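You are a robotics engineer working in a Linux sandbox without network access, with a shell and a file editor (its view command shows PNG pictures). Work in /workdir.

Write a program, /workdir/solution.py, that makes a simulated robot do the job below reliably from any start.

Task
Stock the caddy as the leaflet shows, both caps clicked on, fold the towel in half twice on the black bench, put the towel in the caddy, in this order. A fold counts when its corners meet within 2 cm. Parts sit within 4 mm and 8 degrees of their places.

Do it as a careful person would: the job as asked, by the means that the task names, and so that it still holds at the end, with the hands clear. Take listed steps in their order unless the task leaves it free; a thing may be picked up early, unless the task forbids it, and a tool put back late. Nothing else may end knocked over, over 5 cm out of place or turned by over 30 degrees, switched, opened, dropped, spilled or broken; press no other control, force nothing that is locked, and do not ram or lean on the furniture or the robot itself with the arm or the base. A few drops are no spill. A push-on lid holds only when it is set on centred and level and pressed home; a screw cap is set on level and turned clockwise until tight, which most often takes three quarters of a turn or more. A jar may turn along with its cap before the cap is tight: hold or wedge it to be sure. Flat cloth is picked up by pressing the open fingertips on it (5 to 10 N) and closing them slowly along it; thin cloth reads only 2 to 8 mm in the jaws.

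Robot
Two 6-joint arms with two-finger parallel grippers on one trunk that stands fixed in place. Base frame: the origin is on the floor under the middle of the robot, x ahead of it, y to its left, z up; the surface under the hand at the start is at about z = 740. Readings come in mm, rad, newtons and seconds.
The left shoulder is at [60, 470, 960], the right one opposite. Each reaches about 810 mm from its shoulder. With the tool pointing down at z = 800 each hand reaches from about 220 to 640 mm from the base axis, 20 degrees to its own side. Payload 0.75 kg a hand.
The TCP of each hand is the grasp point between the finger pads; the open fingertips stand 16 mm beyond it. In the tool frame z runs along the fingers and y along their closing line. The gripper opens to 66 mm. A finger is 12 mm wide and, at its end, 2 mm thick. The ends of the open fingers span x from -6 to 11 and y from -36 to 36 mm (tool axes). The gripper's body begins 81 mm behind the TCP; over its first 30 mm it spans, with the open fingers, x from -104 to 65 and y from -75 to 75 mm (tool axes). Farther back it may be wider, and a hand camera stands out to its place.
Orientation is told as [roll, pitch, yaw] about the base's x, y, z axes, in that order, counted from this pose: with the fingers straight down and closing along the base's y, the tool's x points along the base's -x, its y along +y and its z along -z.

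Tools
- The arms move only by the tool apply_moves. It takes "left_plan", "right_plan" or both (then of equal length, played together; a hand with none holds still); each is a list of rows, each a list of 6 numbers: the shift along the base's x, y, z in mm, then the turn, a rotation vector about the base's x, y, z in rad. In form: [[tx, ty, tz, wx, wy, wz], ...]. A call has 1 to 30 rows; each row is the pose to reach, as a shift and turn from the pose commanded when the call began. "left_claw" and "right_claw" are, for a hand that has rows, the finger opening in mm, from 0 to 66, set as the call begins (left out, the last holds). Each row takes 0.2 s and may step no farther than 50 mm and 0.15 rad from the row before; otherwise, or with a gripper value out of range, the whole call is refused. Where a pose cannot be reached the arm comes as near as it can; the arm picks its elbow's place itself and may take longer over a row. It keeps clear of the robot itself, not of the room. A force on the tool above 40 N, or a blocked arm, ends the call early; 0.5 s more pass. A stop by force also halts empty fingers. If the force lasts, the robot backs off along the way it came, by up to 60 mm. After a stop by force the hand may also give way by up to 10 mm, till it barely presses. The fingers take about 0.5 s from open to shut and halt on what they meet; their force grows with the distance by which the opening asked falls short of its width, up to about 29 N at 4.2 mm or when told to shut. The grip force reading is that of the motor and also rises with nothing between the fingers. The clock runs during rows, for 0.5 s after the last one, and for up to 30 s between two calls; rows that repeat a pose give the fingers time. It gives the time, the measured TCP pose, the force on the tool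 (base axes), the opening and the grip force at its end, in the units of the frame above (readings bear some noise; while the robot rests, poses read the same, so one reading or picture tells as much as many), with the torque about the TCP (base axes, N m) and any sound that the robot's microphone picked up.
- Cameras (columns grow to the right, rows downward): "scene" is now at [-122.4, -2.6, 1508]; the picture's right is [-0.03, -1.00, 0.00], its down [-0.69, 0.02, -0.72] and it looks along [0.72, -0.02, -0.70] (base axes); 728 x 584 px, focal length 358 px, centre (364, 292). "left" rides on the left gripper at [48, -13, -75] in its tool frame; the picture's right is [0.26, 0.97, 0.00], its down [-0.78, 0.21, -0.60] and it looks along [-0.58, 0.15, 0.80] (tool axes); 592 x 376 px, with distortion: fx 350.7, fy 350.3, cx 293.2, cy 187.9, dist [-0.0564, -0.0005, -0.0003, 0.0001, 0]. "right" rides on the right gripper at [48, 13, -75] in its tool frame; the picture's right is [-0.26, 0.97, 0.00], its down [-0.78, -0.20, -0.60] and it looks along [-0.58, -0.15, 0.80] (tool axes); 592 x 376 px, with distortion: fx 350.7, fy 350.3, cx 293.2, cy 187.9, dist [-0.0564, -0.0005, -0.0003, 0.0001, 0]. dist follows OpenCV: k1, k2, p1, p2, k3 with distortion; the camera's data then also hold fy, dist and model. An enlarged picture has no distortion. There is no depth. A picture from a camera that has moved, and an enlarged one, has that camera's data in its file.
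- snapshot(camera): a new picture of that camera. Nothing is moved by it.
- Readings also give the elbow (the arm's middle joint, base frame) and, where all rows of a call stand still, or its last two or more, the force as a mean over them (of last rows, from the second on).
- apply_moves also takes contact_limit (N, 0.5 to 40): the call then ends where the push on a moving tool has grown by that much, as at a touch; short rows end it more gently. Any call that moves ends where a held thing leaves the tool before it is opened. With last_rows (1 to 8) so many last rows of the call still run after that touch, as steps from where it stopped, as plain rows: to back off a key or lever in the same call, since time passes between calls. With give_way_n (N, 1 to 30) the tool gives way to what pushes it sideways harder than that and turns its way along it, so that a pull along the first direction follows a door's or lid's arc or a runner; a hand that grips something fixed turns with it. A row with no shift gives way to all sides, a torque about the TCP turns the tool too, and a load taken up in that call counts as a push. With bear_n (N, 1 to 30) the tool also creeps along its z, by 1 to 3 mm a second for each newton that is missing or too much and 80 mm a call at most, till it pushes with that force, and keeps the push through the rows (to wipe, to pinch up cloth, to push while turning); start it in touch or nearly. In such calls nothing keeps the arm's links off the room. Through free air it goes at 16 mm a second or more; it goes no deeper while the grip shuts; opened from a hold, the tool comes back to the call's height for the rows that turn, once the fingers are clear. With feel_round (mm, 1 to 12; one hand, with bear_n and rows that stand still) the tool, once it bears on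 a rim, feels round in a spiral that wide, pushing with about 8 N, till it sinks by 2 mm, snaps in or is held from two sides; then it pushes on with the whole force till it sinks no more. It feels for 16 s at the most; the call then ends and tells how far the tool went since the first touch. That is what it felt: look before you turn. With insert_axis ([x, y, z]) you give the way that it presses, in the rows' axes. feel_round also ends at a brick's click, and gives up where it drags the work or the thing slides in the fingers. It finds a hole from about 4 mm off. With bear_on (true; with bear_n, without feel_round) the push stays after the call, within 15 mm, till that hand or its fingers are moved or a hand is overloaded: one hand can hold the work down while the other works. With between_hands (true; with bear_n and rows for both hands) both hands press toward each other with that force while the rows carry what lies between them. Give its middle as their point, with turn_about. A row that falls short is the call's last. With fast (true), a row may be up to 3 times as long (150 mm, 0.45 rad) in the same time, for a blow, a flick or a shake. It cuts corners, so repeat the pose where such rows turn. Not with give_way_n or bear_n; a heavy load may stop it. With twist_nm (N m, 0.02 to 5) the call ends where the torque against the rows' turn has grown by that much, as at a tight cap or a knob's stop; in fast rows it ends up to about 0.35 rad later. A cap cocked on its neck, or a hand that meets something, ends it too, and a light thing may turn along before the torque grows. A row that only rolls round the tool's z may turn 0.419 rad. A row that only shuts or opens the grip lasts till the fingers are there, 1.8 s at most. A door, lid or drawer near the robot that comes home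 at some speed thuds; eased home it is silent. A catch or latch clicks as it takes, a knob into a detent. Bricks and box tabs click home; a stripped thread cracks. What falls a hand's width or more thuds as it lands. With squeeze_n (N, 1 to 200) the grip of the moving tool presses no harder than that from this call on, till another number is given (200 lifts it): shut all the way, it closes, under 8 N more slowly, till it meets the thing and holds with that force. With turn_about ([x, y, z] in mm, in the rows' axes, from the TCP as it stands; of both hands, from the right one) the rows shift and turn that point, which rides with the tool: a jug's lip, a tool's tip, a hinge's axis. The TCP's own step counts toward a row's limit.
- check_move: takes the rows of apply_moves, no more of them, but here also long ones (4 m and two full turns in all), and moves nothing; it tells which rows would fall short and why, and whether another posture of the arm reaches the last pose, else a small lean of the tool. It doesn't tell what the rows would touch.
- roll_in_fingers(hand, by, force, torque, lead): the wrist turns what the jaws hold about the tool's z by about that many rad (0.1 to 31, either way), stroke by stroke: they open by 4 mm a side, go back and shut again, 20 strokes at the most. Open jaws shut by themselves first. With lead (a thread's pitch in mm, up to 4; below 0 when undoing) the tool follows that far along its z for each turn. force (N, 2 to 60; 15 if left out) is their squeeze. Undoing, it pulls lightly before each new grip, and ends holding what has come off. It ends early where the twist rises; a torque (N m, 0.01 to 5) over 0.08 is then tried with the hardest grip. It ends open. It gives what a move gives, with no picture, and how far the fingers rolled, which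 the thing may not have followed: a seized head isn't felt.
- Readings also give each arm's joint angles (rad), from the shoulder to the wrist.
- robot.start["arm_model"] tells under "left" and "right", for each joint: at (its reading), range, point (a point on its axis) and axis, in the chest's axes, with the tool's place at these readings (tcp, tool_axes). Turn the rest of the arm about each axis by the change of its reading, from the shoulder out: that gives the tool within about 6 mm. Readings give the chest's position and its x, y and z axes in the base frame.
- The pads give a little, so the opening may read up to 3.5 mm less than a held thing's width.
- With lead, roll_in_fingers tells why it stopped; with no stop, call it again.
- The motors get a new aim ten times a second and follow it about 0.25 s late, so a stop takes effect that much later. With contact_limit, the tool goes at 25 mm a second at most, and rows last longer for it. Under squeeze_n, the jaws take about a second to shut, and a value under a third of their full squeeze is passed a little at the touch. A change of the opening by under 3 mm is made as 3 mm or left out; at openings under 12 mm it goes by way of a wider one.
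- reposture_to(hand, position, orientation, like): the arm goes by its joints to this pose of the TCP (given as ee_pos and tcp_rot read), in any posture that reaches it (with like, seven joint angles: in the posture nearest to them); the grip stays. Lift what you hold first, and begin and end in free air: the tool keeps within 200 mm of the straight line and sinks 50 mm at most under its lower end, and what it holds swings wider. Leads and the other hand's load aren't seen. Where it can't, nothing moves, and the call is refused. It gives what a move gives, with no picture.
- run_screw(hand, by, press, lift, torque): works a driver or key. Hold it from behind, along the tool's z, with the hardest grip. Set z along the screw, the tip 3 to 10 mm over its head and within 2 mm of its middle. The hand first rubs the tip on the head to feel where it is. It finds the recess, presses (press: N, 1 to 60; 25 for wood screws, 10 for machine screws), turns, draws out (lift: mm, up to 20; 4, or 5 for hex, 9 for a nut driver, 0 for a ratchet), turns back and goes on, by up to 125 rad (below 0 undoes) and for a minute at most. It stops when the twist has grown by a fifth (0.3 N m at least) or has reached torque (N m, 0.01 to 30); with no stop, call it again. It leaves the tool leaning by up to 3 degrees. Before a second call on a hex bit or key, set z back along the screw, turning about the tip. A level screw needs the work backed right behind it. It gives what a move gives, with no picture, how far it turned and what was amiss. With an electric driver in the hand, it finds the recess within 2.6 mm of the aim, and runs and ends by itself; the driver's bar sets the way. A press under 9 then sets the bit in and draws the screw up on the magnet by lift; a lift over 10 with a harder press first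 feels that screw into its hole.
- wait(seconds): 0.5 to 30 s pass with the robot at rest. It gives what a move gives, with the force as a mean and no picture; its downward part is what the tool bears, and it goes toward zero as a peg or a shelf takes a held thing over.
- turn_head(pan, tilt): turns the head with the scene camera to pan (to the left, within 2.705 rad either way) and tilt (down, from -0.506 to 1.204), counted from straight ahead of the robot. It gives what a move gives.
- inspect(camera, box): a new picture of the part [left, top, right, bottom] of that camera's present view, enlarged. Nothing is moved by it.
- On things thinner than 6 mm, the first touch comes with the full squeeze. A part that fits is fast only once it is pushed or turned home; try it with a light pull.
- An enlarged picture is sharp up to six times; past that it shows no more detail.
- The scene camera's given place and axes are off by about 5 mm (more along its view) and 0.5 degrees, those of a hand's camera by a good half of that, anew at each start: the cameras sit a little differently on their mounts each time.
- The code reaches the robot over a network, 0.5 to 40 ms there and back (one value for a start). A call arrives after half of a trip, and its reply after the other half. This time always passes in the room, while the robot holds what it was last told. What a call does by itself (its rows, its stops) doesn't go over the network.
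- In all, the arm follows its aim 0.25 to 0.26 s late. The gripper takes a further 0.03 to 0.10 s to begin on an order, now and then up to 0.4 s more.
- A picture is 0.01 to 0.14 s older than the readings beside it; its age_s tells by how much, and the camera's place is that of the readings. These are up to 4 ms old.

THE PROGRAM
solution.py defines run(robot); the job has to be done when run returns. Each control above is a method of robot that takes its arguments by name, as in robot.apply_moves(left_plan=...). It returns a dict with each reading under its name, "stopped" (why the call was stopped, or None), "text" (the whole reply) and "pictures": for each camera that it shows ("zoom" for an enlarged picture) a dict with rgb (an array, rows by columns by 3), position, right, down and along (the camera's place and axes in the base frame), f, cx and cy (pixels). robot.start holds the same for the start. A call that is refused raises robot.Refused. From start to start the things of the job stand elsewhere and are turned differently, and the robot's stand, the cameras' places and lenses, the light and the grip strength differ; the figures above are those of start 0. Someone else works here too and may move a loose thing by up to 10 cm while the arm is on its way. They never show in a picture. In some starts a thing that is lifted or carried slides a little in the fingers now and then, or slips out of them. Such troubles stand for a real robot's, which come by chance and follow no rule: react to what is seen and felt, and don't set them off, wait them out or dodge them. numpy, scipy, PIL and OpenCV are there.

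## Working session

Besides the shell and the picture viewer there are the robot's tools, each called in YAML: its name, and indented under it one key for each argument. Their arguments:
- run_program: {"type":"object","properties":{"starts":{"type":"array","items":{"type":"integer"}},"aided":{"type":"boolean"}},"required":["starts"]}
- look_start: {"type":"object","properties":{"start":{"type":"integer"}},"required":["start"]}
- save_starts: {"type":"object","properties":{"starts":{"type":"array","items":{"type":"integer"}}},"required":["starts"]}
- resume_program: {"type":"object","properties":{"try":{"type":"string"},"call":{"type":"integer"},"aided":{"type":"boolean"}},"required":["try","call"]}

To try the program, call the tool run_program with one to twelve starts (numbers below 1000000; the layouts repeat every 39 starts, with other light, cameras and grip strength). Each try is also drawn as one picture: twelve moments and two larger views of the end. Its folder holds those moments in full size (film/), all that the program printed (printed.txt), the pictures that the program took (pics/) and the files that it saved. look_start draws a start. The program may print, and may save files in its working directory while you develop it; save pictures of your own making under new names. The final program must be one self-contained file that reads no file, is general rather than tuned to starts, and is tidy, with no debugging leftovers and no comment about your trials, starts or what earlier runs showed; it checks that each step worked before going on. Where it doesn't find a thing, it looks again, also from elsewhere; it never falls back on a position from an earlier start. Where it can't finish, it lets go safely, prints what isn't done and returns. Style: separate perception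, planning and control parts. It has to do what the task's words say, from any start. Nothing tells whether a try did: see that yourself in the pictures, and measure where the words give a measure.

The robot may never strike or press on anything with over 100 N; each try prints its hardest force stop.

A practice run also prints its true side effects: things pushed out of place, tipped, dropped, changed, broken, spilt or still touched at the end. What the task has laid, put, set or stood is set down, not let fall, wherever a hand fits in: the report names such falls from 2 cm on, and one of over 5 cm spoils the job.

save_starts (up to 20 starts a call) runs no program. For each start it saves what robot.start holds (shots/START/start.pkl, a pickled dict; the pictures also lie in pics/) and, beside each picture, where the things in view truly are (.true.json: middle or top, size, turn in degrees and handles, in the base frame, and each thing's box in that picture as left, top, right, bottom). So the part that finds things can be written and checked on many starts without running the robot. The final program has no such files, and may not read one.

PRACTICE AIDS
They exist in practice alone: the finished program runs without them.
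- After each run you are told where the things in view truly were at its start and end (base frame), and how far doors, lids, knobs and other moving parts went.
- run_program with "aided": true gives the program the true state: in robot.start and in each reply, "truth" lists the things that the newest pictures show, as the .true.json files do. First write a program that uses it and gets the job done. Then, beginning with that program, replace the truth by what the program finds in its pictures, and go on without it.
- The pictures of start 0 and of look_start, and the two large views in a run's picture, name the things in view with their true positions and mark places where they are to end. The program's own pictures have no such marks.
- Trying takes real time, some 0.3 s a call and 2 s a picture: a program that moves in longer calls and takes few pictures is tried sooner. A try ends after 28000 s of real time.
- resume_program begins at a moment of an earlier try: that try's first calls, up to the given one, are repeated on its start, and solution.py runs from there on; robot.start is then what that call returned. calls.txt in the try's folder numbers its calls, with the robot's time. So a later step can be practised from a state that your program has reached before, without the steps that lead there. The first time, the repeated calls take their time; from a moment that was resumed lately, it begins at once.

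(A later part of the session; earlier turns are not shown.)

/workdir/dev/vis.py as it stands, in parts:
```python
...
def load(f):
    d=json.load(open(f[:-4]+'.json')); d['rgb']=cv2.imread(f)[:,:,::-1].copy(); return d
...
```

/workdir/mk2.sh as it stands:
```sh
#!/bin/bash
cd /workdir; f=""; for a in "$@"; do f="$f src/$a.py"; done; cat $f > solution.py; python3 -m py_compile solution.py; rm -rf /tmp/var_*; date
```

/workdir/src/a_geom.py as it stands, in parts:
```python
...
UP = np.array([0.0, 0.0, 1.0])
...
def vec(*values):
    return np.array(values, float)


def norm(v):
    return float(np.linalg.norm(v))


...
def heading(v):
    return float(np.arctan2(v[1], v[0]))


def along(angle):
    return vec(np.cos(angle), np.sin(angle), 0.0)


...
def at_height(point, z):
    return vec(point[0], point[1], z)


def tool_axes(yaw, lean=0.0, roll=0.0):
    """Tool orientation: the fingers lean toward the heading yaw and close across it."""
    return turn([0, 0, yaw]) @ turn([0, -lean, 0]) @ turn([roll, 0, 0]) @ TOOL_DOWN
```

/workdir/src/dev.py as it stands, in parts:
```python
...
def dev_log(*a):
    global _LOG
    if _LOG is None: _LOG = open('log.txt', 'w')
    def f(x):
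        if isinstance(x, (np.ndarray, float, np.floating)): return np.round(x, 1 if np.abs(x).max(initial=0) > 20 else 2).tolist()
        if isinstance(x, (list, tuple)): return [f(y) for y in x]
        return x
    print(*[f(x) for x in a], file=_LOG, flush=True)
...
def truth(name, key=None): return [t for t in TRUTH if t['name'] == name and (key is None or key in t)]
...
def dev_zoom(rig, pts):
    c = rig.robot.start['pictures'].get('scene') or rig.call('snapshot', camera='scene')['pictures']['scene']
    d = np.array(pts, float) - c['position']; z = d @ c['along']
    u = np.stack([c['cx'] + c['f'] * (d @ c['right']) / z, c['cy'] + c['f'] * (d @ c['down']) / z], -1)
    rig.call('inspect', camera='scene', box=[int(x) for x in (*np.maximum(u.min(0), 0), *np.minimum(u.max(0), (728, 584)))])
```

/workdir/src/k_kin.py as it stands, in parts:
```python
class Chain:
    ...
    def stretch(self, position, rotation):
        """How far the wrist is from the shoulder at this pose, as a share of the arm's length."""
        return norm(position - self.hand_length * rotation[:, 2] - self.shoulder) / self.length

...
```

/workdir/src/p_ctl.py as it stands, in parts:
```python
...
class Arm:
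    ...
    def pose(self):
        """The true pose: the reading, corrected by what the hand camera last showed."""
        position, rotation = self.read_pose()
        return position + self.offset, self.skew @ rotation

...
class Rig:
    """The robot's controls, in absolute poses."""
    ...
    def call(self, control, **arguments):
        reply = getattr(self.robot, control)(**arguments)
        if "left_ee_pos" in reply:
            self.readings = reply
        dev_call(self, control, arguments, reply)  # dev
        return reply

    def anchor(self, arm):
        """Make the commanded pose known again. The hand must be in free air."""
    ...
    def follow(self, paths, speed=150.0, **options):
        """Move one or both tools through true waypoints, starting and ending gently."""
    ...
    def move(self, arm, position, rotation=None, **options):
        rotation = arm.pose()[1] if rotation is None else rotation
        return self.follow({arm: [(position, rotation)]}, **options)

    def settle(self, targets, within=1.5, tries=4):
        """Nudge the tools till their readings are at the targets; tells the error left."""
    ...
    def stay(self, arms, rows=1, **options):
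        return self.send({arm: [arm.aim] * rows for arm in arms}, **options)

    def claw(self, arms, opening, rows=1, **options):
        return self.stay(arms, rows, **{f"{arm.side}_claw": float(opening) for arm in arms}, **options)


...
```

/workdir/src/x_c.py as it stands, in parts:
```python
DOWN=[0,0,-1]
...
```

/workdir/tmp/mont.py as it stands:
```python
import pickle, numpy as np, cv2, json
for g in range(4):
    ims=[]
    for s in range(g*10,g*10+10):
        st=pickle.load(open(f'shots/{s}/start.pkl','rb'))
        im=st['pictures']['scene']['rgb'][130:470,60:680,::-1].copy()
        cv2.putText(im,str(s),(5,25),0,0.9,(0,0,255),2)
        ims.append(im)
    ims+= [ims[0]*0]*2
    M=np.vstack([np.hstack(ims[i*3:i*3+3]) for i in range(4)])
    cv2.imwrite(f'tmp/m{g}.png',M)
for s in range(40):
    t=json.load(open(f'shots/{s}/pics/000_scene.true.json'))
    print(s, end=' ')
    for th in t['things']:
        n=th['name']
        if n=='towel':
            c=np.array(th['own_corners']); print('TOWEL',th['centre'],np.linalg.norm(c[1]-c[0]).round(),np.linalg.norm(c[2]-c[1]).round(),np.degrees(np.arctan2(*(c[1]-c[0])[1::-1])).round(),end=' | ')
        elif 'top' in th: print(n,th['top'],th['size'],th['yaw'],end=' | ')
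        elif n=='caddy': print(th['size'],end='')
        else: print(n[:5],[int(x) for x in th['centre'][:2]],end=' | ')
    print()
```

```bash
cd /workdir; cat dev/vis.py dev/cad.py tmp/ba.py dev/mont.py dev/res.sh; python3 -c "
import json
for t in json.load(open('shots/0/pics/000_scene.true.json')): print(t)"
```

```text
import numpy as np, cv2, json, pickle, glob
from scipy.spatial.transform import Rotation as Rot
def ex(w): return Rot.from_rotvec(w).as_matrix()
def rv(R): return Rot.from_matrix(R).as_rotvec()
def load(f):
    d=json.load(open(f[:-4]+'.json')); d['rgb']=cv2.imread(f)[:,:,::-1].copy(); return d
class View:
    def __init__(s,pic):
        s.rgb=pic['rgb']; s.p=np.array(pic['position'],float)
        A=np.array([pic['right'],pic['down'],pic['along']],float).T
        u,_,v=np.linalg.svd(A); s.R=u@v
        s.f=np.array([pic['f'],pic.get('fy',pic['f'])]); s.c=np.array([pic['cx'],pic['cy']])
        s.k=np.array(pic.get('dist',[0,0,0,0,0]),float)
        s.img=cv2.GaussianBlur(np.sqrt(s.rgb.astype(np.float32)+4),(0,0),0.8)
        s.H,s.W=s.rgb.shape[:2]
    def px(s,Q):
        x=Q[...,:2]/np.maximum(Q[...,2:],1); r2=np.minimum((x*x).sum(-1,keepdims=True),2.5)
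        return x*(1+s.k[0]*r2+s.k[1]*r2*r2)*s.f+s.c
    def sample(s,u,img=None):
        u=(u-0.5).astype(np.float32)
        return cv2.remap(s.img if img is None else img,u[...,0].reshape(len(u),-1),u[...,1].reshape(len(u),-1),cv2.INTER_LINEAR,borderMode=cv2.BORDER_REPLICATE).reshape(u.shape[:-1]+(-1,))
def line(a,b,n):
    a=np.array(a,float);b=np.array(b,float); t=(np.arange(n)[:,None]+.5)/n
    return np.hstack([a+(b-a)*t,np.tile((b-a)/np.linalg.norm(b-a),(n,1))])
def arc(c,r,z,a0,a1,n):
    a=a0+(a1-a0)*(np.arange(n)+.5)/n
    return np.stack([c[0]+r*np.cos(a),c[1]+r*np.sin(a),z+0*a,-np.sin(a),np.cos(a),0*a],1)
def sides(c,r,z0,z1,eye,n):
    d=eye[:2]-c; a=np.arctan2(d[1],d[0]); w=np.arccos(min(r/np.linalg.norm(d),1))
    return np.vstack([line([c[0]+r*np.cos(b),c[1]+r*np.sin(b),z0],[c[0]+r*np.cos(b),c[1]+r*np.sin(b),z1],n) for b in (a-w,a+w)]),a,w
def hid_cyl(P,eye,c,r,z0,z1):
    d=eye-P; o=P[:,:2]-c; a=(d[:,:2]**2).sum(1)+1e-9; b=(o*d[:,:2]).sum(1); q=b*b-a*((o*o).sum(1)-r*r)
    sq=np.sqrt(np.maximum(q,0)); t0=(-b-sq)/a; t1=(-b+sq)/a
    s0=(z0-P[:,2])/d[:,2]; s1=(z1-P[:,2])/d[:,2]
    return (q>0)&(np.maximum(np.maximum(t0,np.minimum(s0,s1)),0)<np.minimum(np.minimum(t1,np.maximum(s0,s1)),1))
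def search(v,M,R,t,L,mask=None):
    Q=M[:,:3]@R.T+t; u=v.px(Q); T=v.px(Q+0.05*M[:,3:6]@R.T)-u; T/=np.linalg.norm(T,axis=1,keepdims=True)+1e-12
    N=np.stack([-T[:,1],T[:,0]],1); s=np.arange(-L-1,L+1.01,0.5)
    g=u[:,None,None]+s[None,:,None,None]*N[:,None,None]+np.array([-2,-1,0,1,2])[None,None,:,None]*T[:,None,None]
    I=v.sample(g).mean(2); G=np.linalg.norm(I[:,2:]-I[:,:-2],axis=2); s=s[1:-1]
    pk=(G[:,1:-1]>=G[:,2:])&(G[:,1:-1]>G[:,:-2]); sc=np.where(pk,np.minimum(G[:,1:-1],0.6)*np.exp(-.5*(s[1:-1]/L)**2*2),0)
    j=sc.argmax(1)+1; i=np.arange(len(u)); a,b,c=G[i,j-1],G[i,j],G[i,j+1]
    off=s[j]+0.5*0.5*(a-c)/np.minimum(a-2*b+c,-1e-9)
    e=u+np.clip(off,-L,L)[:,None]*N
    ok=(sc.max(1)>0)&(b>0.08)&(u[:,0]>3)&(u[:,1]>3)&(u[:,0]<v.W-3)&(u[:,1]<v.H-3)&(Q[:,2]>20)
    if mask is not None: ok&=(v.sample(e[:,None],mask)[:,0,0]==0)&(v.sample(u[:,None],mask)[:,0,0]==0)
    return e,N,ok,b
def draw(v,M,R,t,im=None,col=(0,0,255),sc=2):
    if im is None: im=cv2.resize(np.clip(v.rgb[:,:,::-1]*1.4,0,255).astype(np.uint8),None,fx=sc,fy=sc,interpolation=cv2.INTER_CUBIC)
    for u in v.px(M[:,:3]@R.T+t):
        if abs(u).max()<3000: cv2.circle(im,(int((u[0]*sc-.5)*16),int((u[1]*sc-.5)*16)),16,col,-1,cv2.LINE_AA,4)
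    return im
from vis import *
D0=dict(x0=122.,x1=200.5,w=105.,h=30.,px=161.,wy=68.,wr=24.,wz=15.,ty=0.,tr=15.,th=70.,sr=4.,sh=78.,ny=-68.,nr=6.,nh=92.,nsh=100.,rim=30.,tw=108.,xn=-124.5,wx=161.,nx=161.,tr2=15.,nr2=6.,iw=104.)
def model(D,eye):
    d=type('D',(),D); L=[]
    L.append(line([d.x1,-d.w,d.h],[d.x1,d.w,d.h],40))
    for s in(-1,1):
        L.append(line([d.x0,s*d.w,d.h],[d.x1,s*d.w,d.h],14))
        L.append(line([d.xn+8,s*d.tw,d.rim],[d.x0-8,s*d.tw,d.rim],30))
    L.append(line([d.x0,-d.w+8,d.h],[d.x0,d.w-8,d.h],30))
    L.append(line([d.xn,-d.tw+8,d.rim],[d.xn,d.tw-8,d.rim],20))
    L.append(arc([d.wx,d.wy],d.wr,d.h,0,2*np.pi,40))
    for c,r,r2,h,sh in(([d.px,d.ty],d.tr,d.tr2,d.th,d.sh),([d.nx,d.ny],d.nr,d.nr2,d.nh,d.nsh)):
        c=np.array(c); S,a,w=sides(c,r,d.h+4,h-3,eye,10); L.append(S)
        L.append(arc(c,r,d.h,a-w*.8,a+w*.8,int(r)))
        L.append(arc(c,r2,h,0,2*np.pi,30) if r>10 else arc(c,r2,h,a-w,a+w,6))
        L.append(arc(c,d.sr,sh,0,2*np.pi,10))
    M=np.vstack(L); P=M[:,:3]
    hid=np.zeros(len(M),bool)
    for c,r,z0,z1 in(([d.px,d.ty],d.tr-.6,d.h+.5,d.th-1.5),([d.nx,d.ny],d.nr-.6,d.h+.5,d.nh-1),([d.px,d.ty],d.sr-.6,d.th,d.sh-.5)):
        hid|=hid_cyl(P,eye,np.array(c),r,z0,z1)
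    return M,~hid
import sys; sys.path.insert(0,'dev')
from cad import *; from mont import mont
from scipy.optimize import least_squares
from scipy.sparse import lil_matrix
np.set_printoptions(precision=2,suppress=True,linewidth=200)
D=dict(D0); D.update(w=108,tw=105,wy=70,ny=-72,ty=-2,wr=23,nr=5,nr2=5,tr=14.5,tr2=14,sr=3.5,px=162,wx=162,nx=162)
V=[]
for run in ['runs/006_start0','runs/006_start1']:
    tr=json.load(open(run+'/truth2.json')); o=np.array([t for t in tr if t['name']=='caddy' and 'top' in t][0]['top'],float); o[2]=740
    fs=sorted(glob.glob(run+'/pics/*right.png'))[1:17]
    mx=np.percentile([cv2.imread(f).max(2) for f in fs],90,axis=0)
    mask=cv2.dilate(cv2.morphologyEx((mx<52).astype(np.uint8),cv2.MORPH_OPEN,np.ones((3,3))),np.ones((9,9)))
    cv2.imwrite('tmp/mask.png',mask*255)
    for f in fs+[run+'/pics/003_zoom.png']:
        v=View(load(f)); V.append(dict(v=v,o=o,R=v.R.T.copy(),t=v.R.T@(o-v.p),mask=mask if 'right' in f else None,f=f))
for run in glob.glob('runs/005_*'):
    tr=json.load(open(run+'/truth2.json')); o=np.array([t for t in tr if t['name']=='caddy' and 'top' in t][0]['top'],float); o[2]=740
    for f in ['004_zoom.png','005_zoom.png']:
        v=View(load(run+'/pics/'+f)); V.append(dict(v=v,o=o,R=v.R.T.copy(),t=v.R.T@(o-v.p),mask=None,f=run+f))
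def fitpose(w,D,Ls):
    v=w['v']
    for L in Ls:
        R,t=w['R'],w['t']; M,vis=model(D,-R.T@t); e,N,ok,b=search(v,M,R,t,L,w['mask']); ok&=vis
        c=R@np.array([150,0,30.])+t
        def f(x):
            Q=(M[ok,:3]@R.T+t-c)@ex(x[:3]).T+c+x[3:]
            return np.r_[((v.px(Q)-e[ok])*N[ok]).sum(1),x[:3]*L*2,x[3:]*L*.02]
        x=least_squares(f,np.zeros(6),loss='cauchy',f_scale=L/4,x_scale=[.01]*3+[1]*3).x
        w['R']=ex(x[:3])@R; w['t']=ex(x[:3])@(t-c)+c+x[3:]
    w['res']=f(x)[:-6]
for w in V: fitpose(w,D,[20,20,14,10,8,6,4])
keys=[k for k in D if k not in('x1','w','wz','iw','h')]
for it,L in enumerate([6,4,3,3,2.5]):
    for w in V:
        R,t=w['R'],w['t']; w['eye']=-R.T@t; M,vis=model(D,w['eye']); e,N,ok,b=search(w['v'],M,R,t,L,w['mask']); w.update(e=e,N=N,ok=ok&vis)
    n=len(keys); H=np.zeros((n+6*len(V),)*2); g=np.zeros(len(H))
    for i,w in enumerate(V):
        def f(dx,x):
            DD=dict(D); 
            for k,d in zip(keys,dx): DD[k]=D[k]+d
            M,_=model(DD,w['eye'])
            if len(M)!=len(w['ok']): return f(-dx,x)*-1+2*r0
            Q=(M[w['ok'],:3]@ex(x[:3]).T+x[3:])@w['R'].T+w['t']
            return ((w['v'].px(Q)-w['e'][w['ok']])*w['N'][w['ok']]).sum(1)
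        r0=f(np.zeros(n),np.zeros(6)); J=[]
        for k in range(n+6):
            x=np.zeros(n+6); x[k]=1e-4; J.append((f(x[:n],x[n:])-r0)/1e-4)
        J=np.array(J).T; W=1/(1+(r0/(L/5))**2); idx=np.r_[0:n,n+6*i:n+6*i+6]
        H[np.ix_(idx,idx)]+=J.T@(J*W[:,None]); g[idx]+=J.T@(r0*W); w['res']=r0
    x=-np.linalg.solve(H+1e-3*np.eye(len(H)),g)
    for k,d in zip(keys,x): D[k]+=d
    for i,w in enumerate(V):
        y=x[n+6*i:n+6*i+6]; w['t']=w['t']+w['R']@y[3:]; w['R']=w['R']@ex(y[:3]); fitpose(w,D,[6,3,2.5])
print({k:round(float(x),2) for k,x in D.items()})
for w in V[:34]:
    v=w['v']; Rc=w['R'].T; pc=w['o']-Rc@w['t']; dR=Rc@v.R.T
    tcpc=np.array([[-0.26,0.97,0],[-.78,-.2,-.6],[-.58,-.15,.8]])@np.array([-48,-13,75.])
    print(w['f'][9:],len(w['res']),np.median(abs(w['res'])).round(2),'rot',np.degrees(rv(dR)),'cam',pc-v.p,'tcp',pc+Rc@tcpc-v.p-v.R@tcpc)
ims=[draw(w['v'],(lambda a:a[0][a[1]])(model(D,-w['R'].T@w['t'])),w['R'],w['t']) for w in [V[4],V[9],V[17+3],V[-1]]]
mont(ims,'tmp/m.png',2,950)
import sys,cv2,numpy as np,glob
def mont(files,out,cols=3,w=600,label=True):
    ims=[]
    for f in files:
        im=cv2.imread(f) if isinstance(f,str) else f
        im=cv2.resize(im,(w,int(im.shape[0]*w/im.shape[1])),interpolation=cv2.INTER_AREA)
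        if label and isinstance(f,str): cv2.putText(im,f.replace('runs/','').replace('pics/','')[-32:-4],(4,16),0,0.5,(0,255,255),1)
        ims.append(im)
    H=max(i.shape[0] for i in ims); ims=[np.pad(i,((0,H-i.shape[0]),(0,0),(0,0))) for i in ims]
    while len(ims)%cols: ims.append(ims[0]*0)
    cv2.imwrite(out,np.vstack([np.hstack(ims[i:i+cols]) for i in range(0,len(ims),cols)]))
if __name__=='__main__': mont(sys.argv[3:],'/workdir/tmp/m.png',int(sys.argv[1]),int(sys.argv[2]))
#!/bin/bash
# usage: res.sh runprefix [pattern]
cd /workdir/runs; for d in ${1}_*; do echo "$(grep -h VARIANT $d/log.txt | awk '{printf "%02d",$2}') $d $(grep -hE "^(${2:-RES})" $d/log.txt | sed 's/RES//; s/\.0\b//g; s/, /,/g' | tr '\n' '|')"; done | sort
time_s
things
```

View /workdir/start0/pics/000_scene.png

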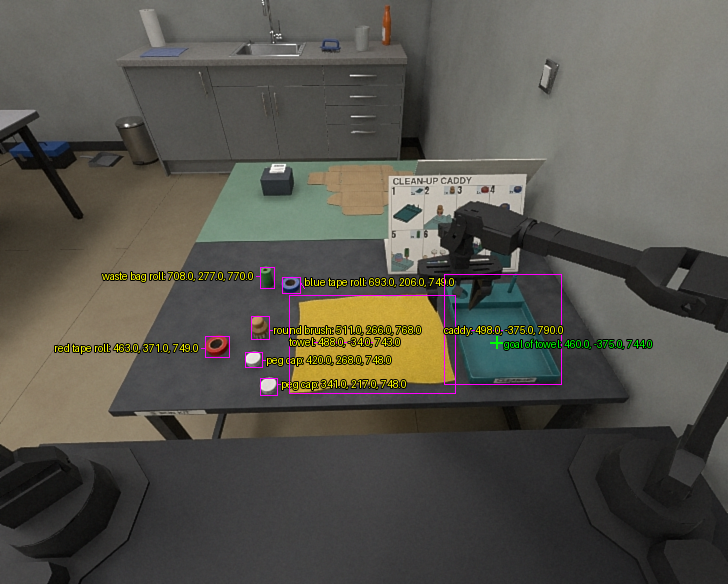

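```bash
cd /workdir; python3 -c "
import json,numpy as np
for t in json.load(open('shots/0/pics/000_scene.true.json'))['things']: print(t)
for s in range(39):
    T=json.load(open(f'shots/{s}/pics/000_scene.true.json'))['things']
    o=[]
    for t in T:
        if t['name'] in('round brush','red tape roll','blue tape roll','waste bag roll','peg cap') and 'centre' in t: o.append(t['name'][:3]+'(%d,%d)'%tuple(t['centre'][:2]))
        if t['name']=='caddy' and 'top' in t: o.append('CAD(%d,%d)'%tuple(t['top'][:2]))
    print(s,*o)
"
```

```text
{'name': 'round brush', 'centre': [511.0, 266.0, 768.0], 'size': [44.0, 44.0, 56.0], 'yaw': -21.0, 'tilt': 0, 'foot_top_z': [740.0, 796.0], 'box': [251, 316, 269, 339]}
{'name': 'red tape roll', 'centre': [463.0, 371.0, 749.0], 'size': [52.0, 52.0, 19.0], 'yaw': 154.0, 'tilt': 0, 'foot_top_z': [740.0, 759.0], 'box': [205, 336, 229, 357]}
{'name': 'blue tape roll', 'centre': [693.0, 206.0, 749.0], 'size': [52.0, 52.0, 19.0], 'yaw': 159.0, 'tilt': 0, 'foot_top_z': [740.0, 759.0], 'box': [282, 277, 300, 293]}
{'name': 'waste bag roll', 'centre': [708.0, 277.0, 770.0], 'size': [31.0, 31.0, 60.0], 'yaw': 23.0, 'tilt': 0, 'foot_top_z': [740.0, 800.0], 'box': [260, 267, 274, 288]}
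{'name': 'peg cap', 'centre': [420.0, 268.0, 748.0], 'size': [38.0, 38.0, 16.0], 'yaw': 67.0, 'tilt': 0, 'foot_top_z': [740.0, 756.0], 'box': [245, 352, 262, 367]}
{'name': 'peg cap', 'centre': [341.0, 217.0, 748.0], 'size': [38.0, 38.0, 16.0], 'yaw': -77.0, 'tilt': 0, 'foot_top_z': [740.0, 756.0], 'box': [260, 378, 277, 395]}
{'name': 'towel', 'centre': [488.0, -34.0, 743.0], 'corners': [[621.0, 173.0, 743.0], [324.0, 166.0, 743.0], [346.0, -235.0, 743.0], [643.0, -228.0, 743.0]], 'top_z': 746.0, 'own_corners': [[324.0, 166.0, 743.0], [346.0, -235.0, 743.0], [643.0, -228.0, 743.0], [621.0, 173.0, 743.0]], 'lies_open': 1.0, 'box': [289, 295, 455, 393]}
{'name': 'black bench', 'top': [614.0, -30.0, 740.0], 'size': [638.0, 1210.0], 'yaw': 0.0}
{'name': 'caddy', 'top': [460.0, -375.0, 744.0], 'size': [200.0, 234.0], 'yaw': -90.0}
{'name': 'caddy', 'centre': [498.0, -375.0, 790.0], 'size': [216.0, 325.0, 100.0], 'yaw': -90.0, 'tilt': 0, 'foot_top_z': [740.0, 840.0], 'box': [444, 274, 561, 384]}
0 rou(511,266) red(463,371) blu(693,206) was(708,277) peg(420,268) peg(341,217) CAD(460,-375)
1 rou(244,275) red(540,407) blu(335,242) was(310,405) peg(614,235) peg(620,350) CAD(360,-375)
2 rou(382,295) red(591,273) blu(672,181) was(428,358) peg(426,180) peg(278,208) CAD(410,-425)
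3 rou(304,242) red(310,378) blu(644,268) was(240,462) peg(223,308) peg(552,327) CAD(360,-375)
4 rou(471,322) red(421,470) blu(600,222) was(391,329) peg(412,219) peg(508,414) CAD(460,-375)
5 rou(433,255) red(422,408) blu(577,226) was(779,289) peg(588,330) peg(361,313) CAD(460,-375)
6 rou(699,375) red(469,461) blu(371,435) was(388,283) peg(521,365) peg(519,273) CAD(510,-375)
7 rou(363,401) red(701,186) blu(361,303) was(656,446) peg(533,293) peg(378,218) CAD(460,-375)
8 rou(308,346) red(541,210) blu(349,269) was(520,353) peg(341,163) peg(448,408) CAD(410,-425)
9 rou(609,299) red(354,438) blu(387,243) was(280,439) peg(248,339) peg(434,389) CAD(360,-375)
10 rou(334,305) red(563,255) blu(454,272) was(415,454) peg(431,372) peg(471,193) CAD(410,-425)
11 rou(400,376) red(377,259) blu(570,386) was(460,214) peg(480,300) peg(492,386) CAD(460,-375)
12 rou(458,405) red(364,427) blu(367,337) was(699,206) peg(619,348) peg(559,253) CAD(460,-375)
13 rou(354,318) red(528,365) blu(441,251) was(555,252) peg(453,355) peg(334,238) CAD(460,-375)
14 rou(488,400) red(432,273) blu(345,325) was(616,442) peg(678,197) peg(422,397) CAD(410,-375)
15 rou(697,350) red(594,323) blu(426,238) was(565,233) peg(333,224) peg(680,186) CAD(460,-375)
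16 rou(694,175) red(450,475) blu(530,311) was(553,225) peg(576,393) peg(345,274) CAD(410,-375)
17 rou(530,409) red(734,240) blu(470,252) was(643,308) peg(344,235) peg(554,213) CAD(460,-375)
18 rou(349,470) red(593,269) blu(245,227) was(318,216) peg(566,190) peg(321,313) CAD(360,-375)
19 rou(304,379) red(377,408) blu(523,238) was(711,417) peg(576,339) peg(504,373) CAD(410,-375)
20 rou(444,320) red(432,480) blu(709,334) was(377,349) peg(552,262) peg(415,239) CAD(460,-375)
21 rou(326,361) red(272,240) blu(500,319) was(521,221) peg(697,287) peg(636,211) CAD(410,-375)
22 rou(423,231) red(308,250) blu(674,166) was(429,372) peg(504,214) peg(359,356) CAD(410,-425)
23 rou(291,258) red(744,230) blu(450,245) was(440,438) peg(629,247) peg(562,209) CAD(410,-375)
24 rou(567,232) red(506,330) blu(345,360) was(491,457) peg(345,238) peg(652,282) CAD(460,-375)
25 rou(351,306) red(502,402) blu(710,199) was(342,386) peg(579,289) peg(304,463) CAD(410,-375)
26 rou(318,218) red(491,274) blu(490,405) was(422,269) peg(316,344) peg(550,197) CAD(410,-425)
27 rou(417,453) red(681,152) blu(342,334) was(481,223) peg(618,357) peg(593,235) CAD(460,-375)
28 rou(439,344) red(672,236) blu(485,221) was(741,383) peg(572,304) peg(514,405) CAD(460,-375)
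29 rou(705,365) red(392,317) blu(491,342) was(706,205) peg(445,459) peg(409,246) CAD(510,-375)
30 rou(310,410) red(675,265) blu(539,311) was(588,238) peg(346,257) peg(390,355) CAD(410,-375)
31 rou(652,402) red(551,393) blu(382,229) was(349,314) peg(482,258) peg(561,256) CAD(460,-375)
32 rou(355,300) red(240,232) blu(441,380) was(404,223) peg(359,405) peg(583,207) CAD(360,-425)
33 rou(547,324) red(457,328) blu(458,230) was(285,375) peg(377,254) peg(537,445) CAD(410,-375)
34 rou(500,294) red(638,403) blu(360,279) was(434,408) peg(473,209) peg(618,276) CAD(460,-375)
35 rou(440,243) red(451,503) blu(672,306) was(494,333) peg(352,290) peg(697,161) CAD(460,-375)
36 rou(288,407) red(334,327) blu(329,232) was(440,351) peg(672,186) peg(258,285) CAD(360,-375)
37 rou(358,423) red(572,416) blu(478,237) was(501,487) peg(356,302) peg(563,286) CAD(460,-375)
38 rou(323,252) red(356,358) blu(456,348) was(408,265) peg(475,168) peg(553,228) CAD(410,-425)
```

```bash
cd /workdir; python3 dev/mont.py 2 800 runs/005_start1/pics/003_zoom.png runs/005_start1/pics/006_zoom.png runs/005_start5/pics/006_zoom.png runs/005_start1/pics/005_zoom.png
```

```text
(no output)
```

View /workdir/tmp/m.png

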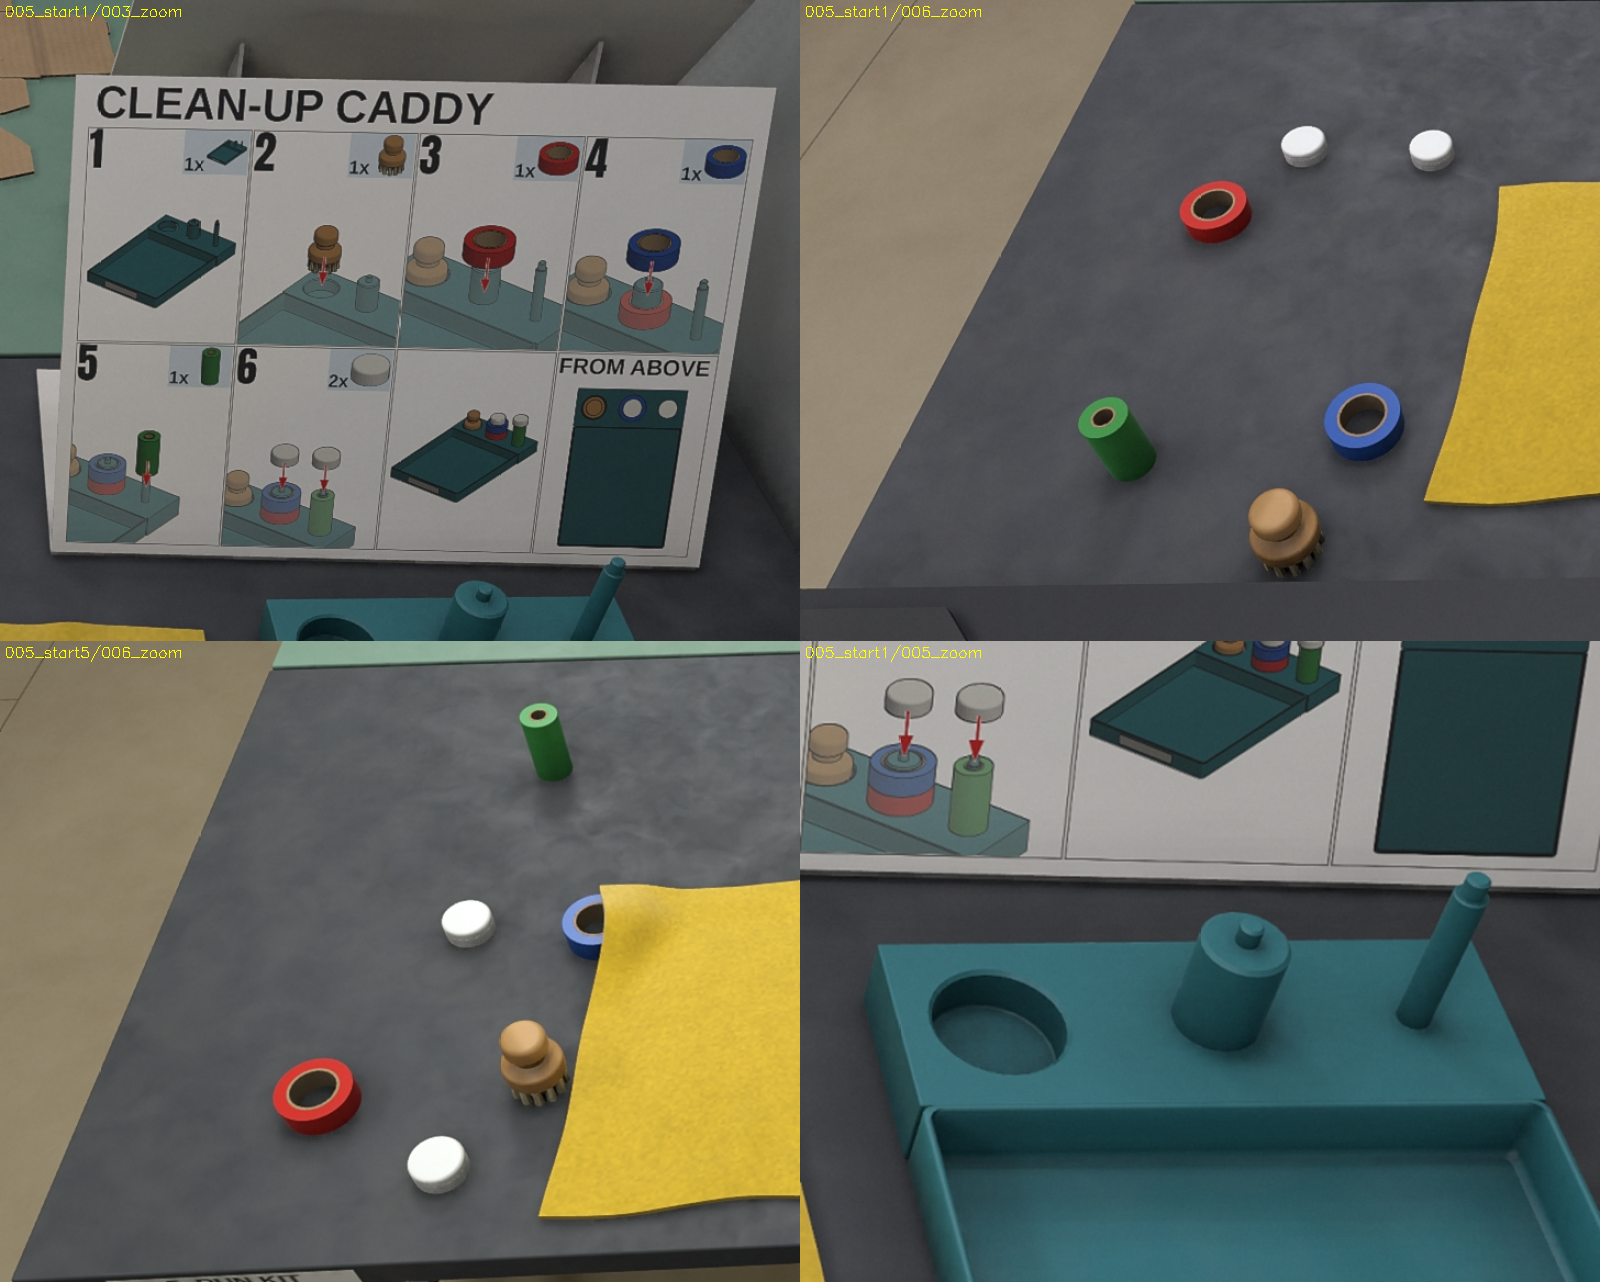

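```bash
cd /workdir; cat > src/x_d.py <<'EOF'
dg=np.radians; X=vec(1,0,0); Y=vec(0,1,0); DOWN=[0,0,-1]
def TIP(r): return r@vec(2.5+8.5*np.clip(-r[2,0]*6,-1,1),0,16)
H={'round brush':56,'red tape roll':19,'blue tape roll':19,'waste bag roll':60,'peg cap':16}
W={'round brush':30,'red tape roll':52,'blue tape roll':52,'waste bag roll':31,'peg cap':38}
TZ={'round brush':35,'red tape roll':3.5,'blue tape roll':3.5,'waste bag roll':34,'peg cap':3.5}
def tcp_for(name,foot,r):
    g=r@vec(2,0,9 if H[name]<30 else 4); p=foot-g; p[2]=foot[2]+TZ[name]-TIP(r)[2]; return p
def lean_for(arm,name,foot,yaw,most=0.96):
    for l in np.arange(0,1,0.02):
        r=tool_axes(yaw,l)
        if arm.chain.stretch(tcp_for(name,foot,r),r)<most: break
    return l
def snap(rig,arm,tag):
    rig.call('snapshot',camera=arm.side); dev_log('PIC',rig.calls,arm.side,tag)
def near(name,p):
    T=[t for t in truth(name,'centre')]
    if not T: return None
    t=min(T,key=lambda t:norm((np.array(t['centre'])-p)[:2])); return t
def grasp(rig,arm,name,foot,r,other={}):
    G=tcp_for(name,foot,r); op=min(66,W[name]+22)
    hi=at_height(G,max(G[2]+50,835))
    rig.follow({arm:[(at_height(arm.pose()[0],max(arm.pose()[0][2],hi[2])),arm.pose()[1]),(hi,r),(G+48*UP,r)],**{a:[v]*3 for a,v in other.items()}},speed=240,**{arm.side+'_claw':op})
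    snap(rig,arm,name+' hover'); t=near(name,foot)
    if t and norm((np.array(t['centre'])-foot)[:2])<120: foot=at_height(t['centre'],foot[2]); G=tcp_for(name,foot,r)
    rig.move(arm,G+26*UP,r); rig.settle({arm:(G+26*UP,r)},1.5,2); snap(rig,arm,name+' near')
    rig.move(arm,G,r,speed=80); e=arm.pose()[0]-G; rig.settle({arm:(G,r)},1.5,2); e2=arm.pose()[0]-G; snap(rig,arm,name+' open')
    rig.claw([arm],0,1); snap(rig,arm,name+' shut'); P=arm.pose()[0]
    dev_log('RES g',arm.side[0],name[:3],e,e2,P-G,arm.opening)
    return P-foot
def run(robot):
  try:
    rig=Rig(robot); L,R=rig.left,rig.right
    for a in rig.arms.values(): rig.anchor(a)
    rig.follow({L:[(vec(300,560,1000),tool_axes(0))],R:[(vec(300,-200,1000),tool_axes(0))]},speed=240)
    rig.call('snapshot',camera='scene')
    cad=at_height(truth('caddy','top')[0]['top'],740); C=np.array(truth('towel')[0]['own_corners'])
    dev_zoom(rig,[[230,520,740],[230,120,740],[800,520,800],[800,120,800]])
    dev_zoom(rig,[cad+[-130,130,0],cad+[-130,-130,0],cad+[210,130,100],cad+[210,-130,100]])
    parts={n:sorted([at_height(t['centre'],740) for t in truth(n,'centre')],key=lambda p:p[0]) for n in H}
    x=max(330,C[:2,0].max()+55); S=vec(x,max(-10,470-np.sqrt(575**2-(x-60)**2)),746)
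    for name,loc,top in [('round brush',(162.5,72,12),30),('red tape roll',(162.3,-4,30),70),('blue tape roll',(162.3,-4,49),70),('waste bag roll',(162.4,-74.6,30),99.5),('peg cap',(162.3,-4,70),78),('peg cap',(162.4,-74.6,91.5),99.5)]:
        if not parts[name]: continue
        foot=parts[name].pop(0); yaw=heading(foot-L.chain.shoulder); l=lean_for(L,name,foot,yaw)
        if foot[0]<262: yaw,l=0,-0.25
        if l==0: yaw*=0.5
        r=tool_axes(yaw,l); off=grasp(rig,L,name,foot,r)
        r2=tool_axes(heading(S-L.chain.shoulder)*(1 if l>0 else .5),l); E=S+r2@r.T@off; p=L.pose()[0]
        back=-along(yaw)*25*(l>0)
        rig.follow({L:[(p+30*UP+back*.3,r),(p+72*UP+back,r),(E+66*UP,r2),(E+14*UP,r2)]},speed=200); snap(rig,L,name+' carried')
        if L.opening<10: dev_log('RES lost'); rig.move(L,vec(330,400,950),tool_axes(0)); continue
        rig.move(L,E-1.5*UP,r2,speed=60); e=L.pose()[0]-E; rig.claw([L],min(66,W[name]+22),1); p=L.pose()[0]
        u=-along(heading(S-L.chain.shoulder))
        rig.follow({L:[(p+35*UP+u*5,r2),(p+85*UP+u*40,r2),(vec(380,330,900),tool_axes(0))]},speed=240)
        rig.call('snapshot',camera='scene'); t=near(name,S); dev_zoom(rig,[S+[-90,90,0],S+[90,-90,70],S+[-90,-90,0],S+[90,90,70]]); dev_log('RES set',e,t['centre']-S,t['tilt'])
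        cad=at_height(truth('caddy','top')[0]['top'],740) if truth('caddy','top') else cad
        T=cad+loc; foot=at_height(t['centre'],746); y1=heading(foot-R.chain.shoulder); y2=heading(T-R.chain.shoulder)
        l=max(lean_for(R,name,foot+30*UP,y1),lean_for(R,name,at_height(T,740+top+12),y2))
        r=tool_axes(y1,l); off=grasp(rig,R,name,foot,r); r2=tool_axes(y2,l); off=r2@r.T@off; p=R.pose()[0]
        A=at_height(T,740+top+5)+off; V=A-along(y2)*75+10*UP; u=-along(y1)
        rig.follow({R:[(p+25*UP+u*5,r),(p+50*UP+u*40,r),(V,r2)]},speed=200); snap(rig,R,name+' view')
        if R.opening<10: dev_log('RES lost'); rig.move(R,vec(330,-300,950),tool_axes(0)); continue
        rig.move(R,A-along(y2)*35+5*UP,r2); snap(rig,R,name+' view2')
        rig.move(R,A,r2); e=rig.settle({R:(A,r2)},0.8,4); snap(rig,R,name+' above'); dev_log('RES above',l,R.pose()[0]-A)
        rig.move(R,A-6*UP,r2,speed=40)
        rep=rig.stay([R],4,bear_n=18 if name=='peg cap' else 8,insert_axis=DOWN,feel_round=6); dev_log('RES feel',R.pose()[0]-off-T,[l for l in rep['text'].split('\n') if not l.startswith(('left_','right_','chest','head','time'))]); snap(rig,R,name+' felt')
        if R.pose()[0][2]<A[2]-9 and name!='peg cap':
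            rep=rig.stay([R],15,bear_n=8,insert_axis=DOWN); dev_log('RES bear',R.pose()[0]-off-T)
        rig.claw([R],min(66,W[name]+14),1); snap(rig,R,name+' let go'); p=R.pose()[0]
        rig.follow({R:[(p+8*UP,r2),(at_height(p,max(p[2]+35,875))-along(y2)*15,r2)]},speed=100); rig.anchor(R); rig.move(R,at_height(V,885),r2); snap(rig,R,name+' after')
        t=near(name,T); dev_log('RES in',name,t and t['centre']-cad,t and t['tilt'],t and t['foot_top_z'])
        rig.move(R,vec(330,-250,950),tool_axes(0),speed=240)
    dev_zoom(rig,[cad+[100,130,0],cad+[100,-130,0],cad+[210,130,120],cad+[210,-130,120]])
  except Exception:
    import traceback; dev_log('RES ERR',traceback.format_exc()[-600:])
EOF
./mk2.sh a_geom dev k_kin p_ctl x_d
```

```text
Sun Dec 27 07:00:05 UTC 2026
```

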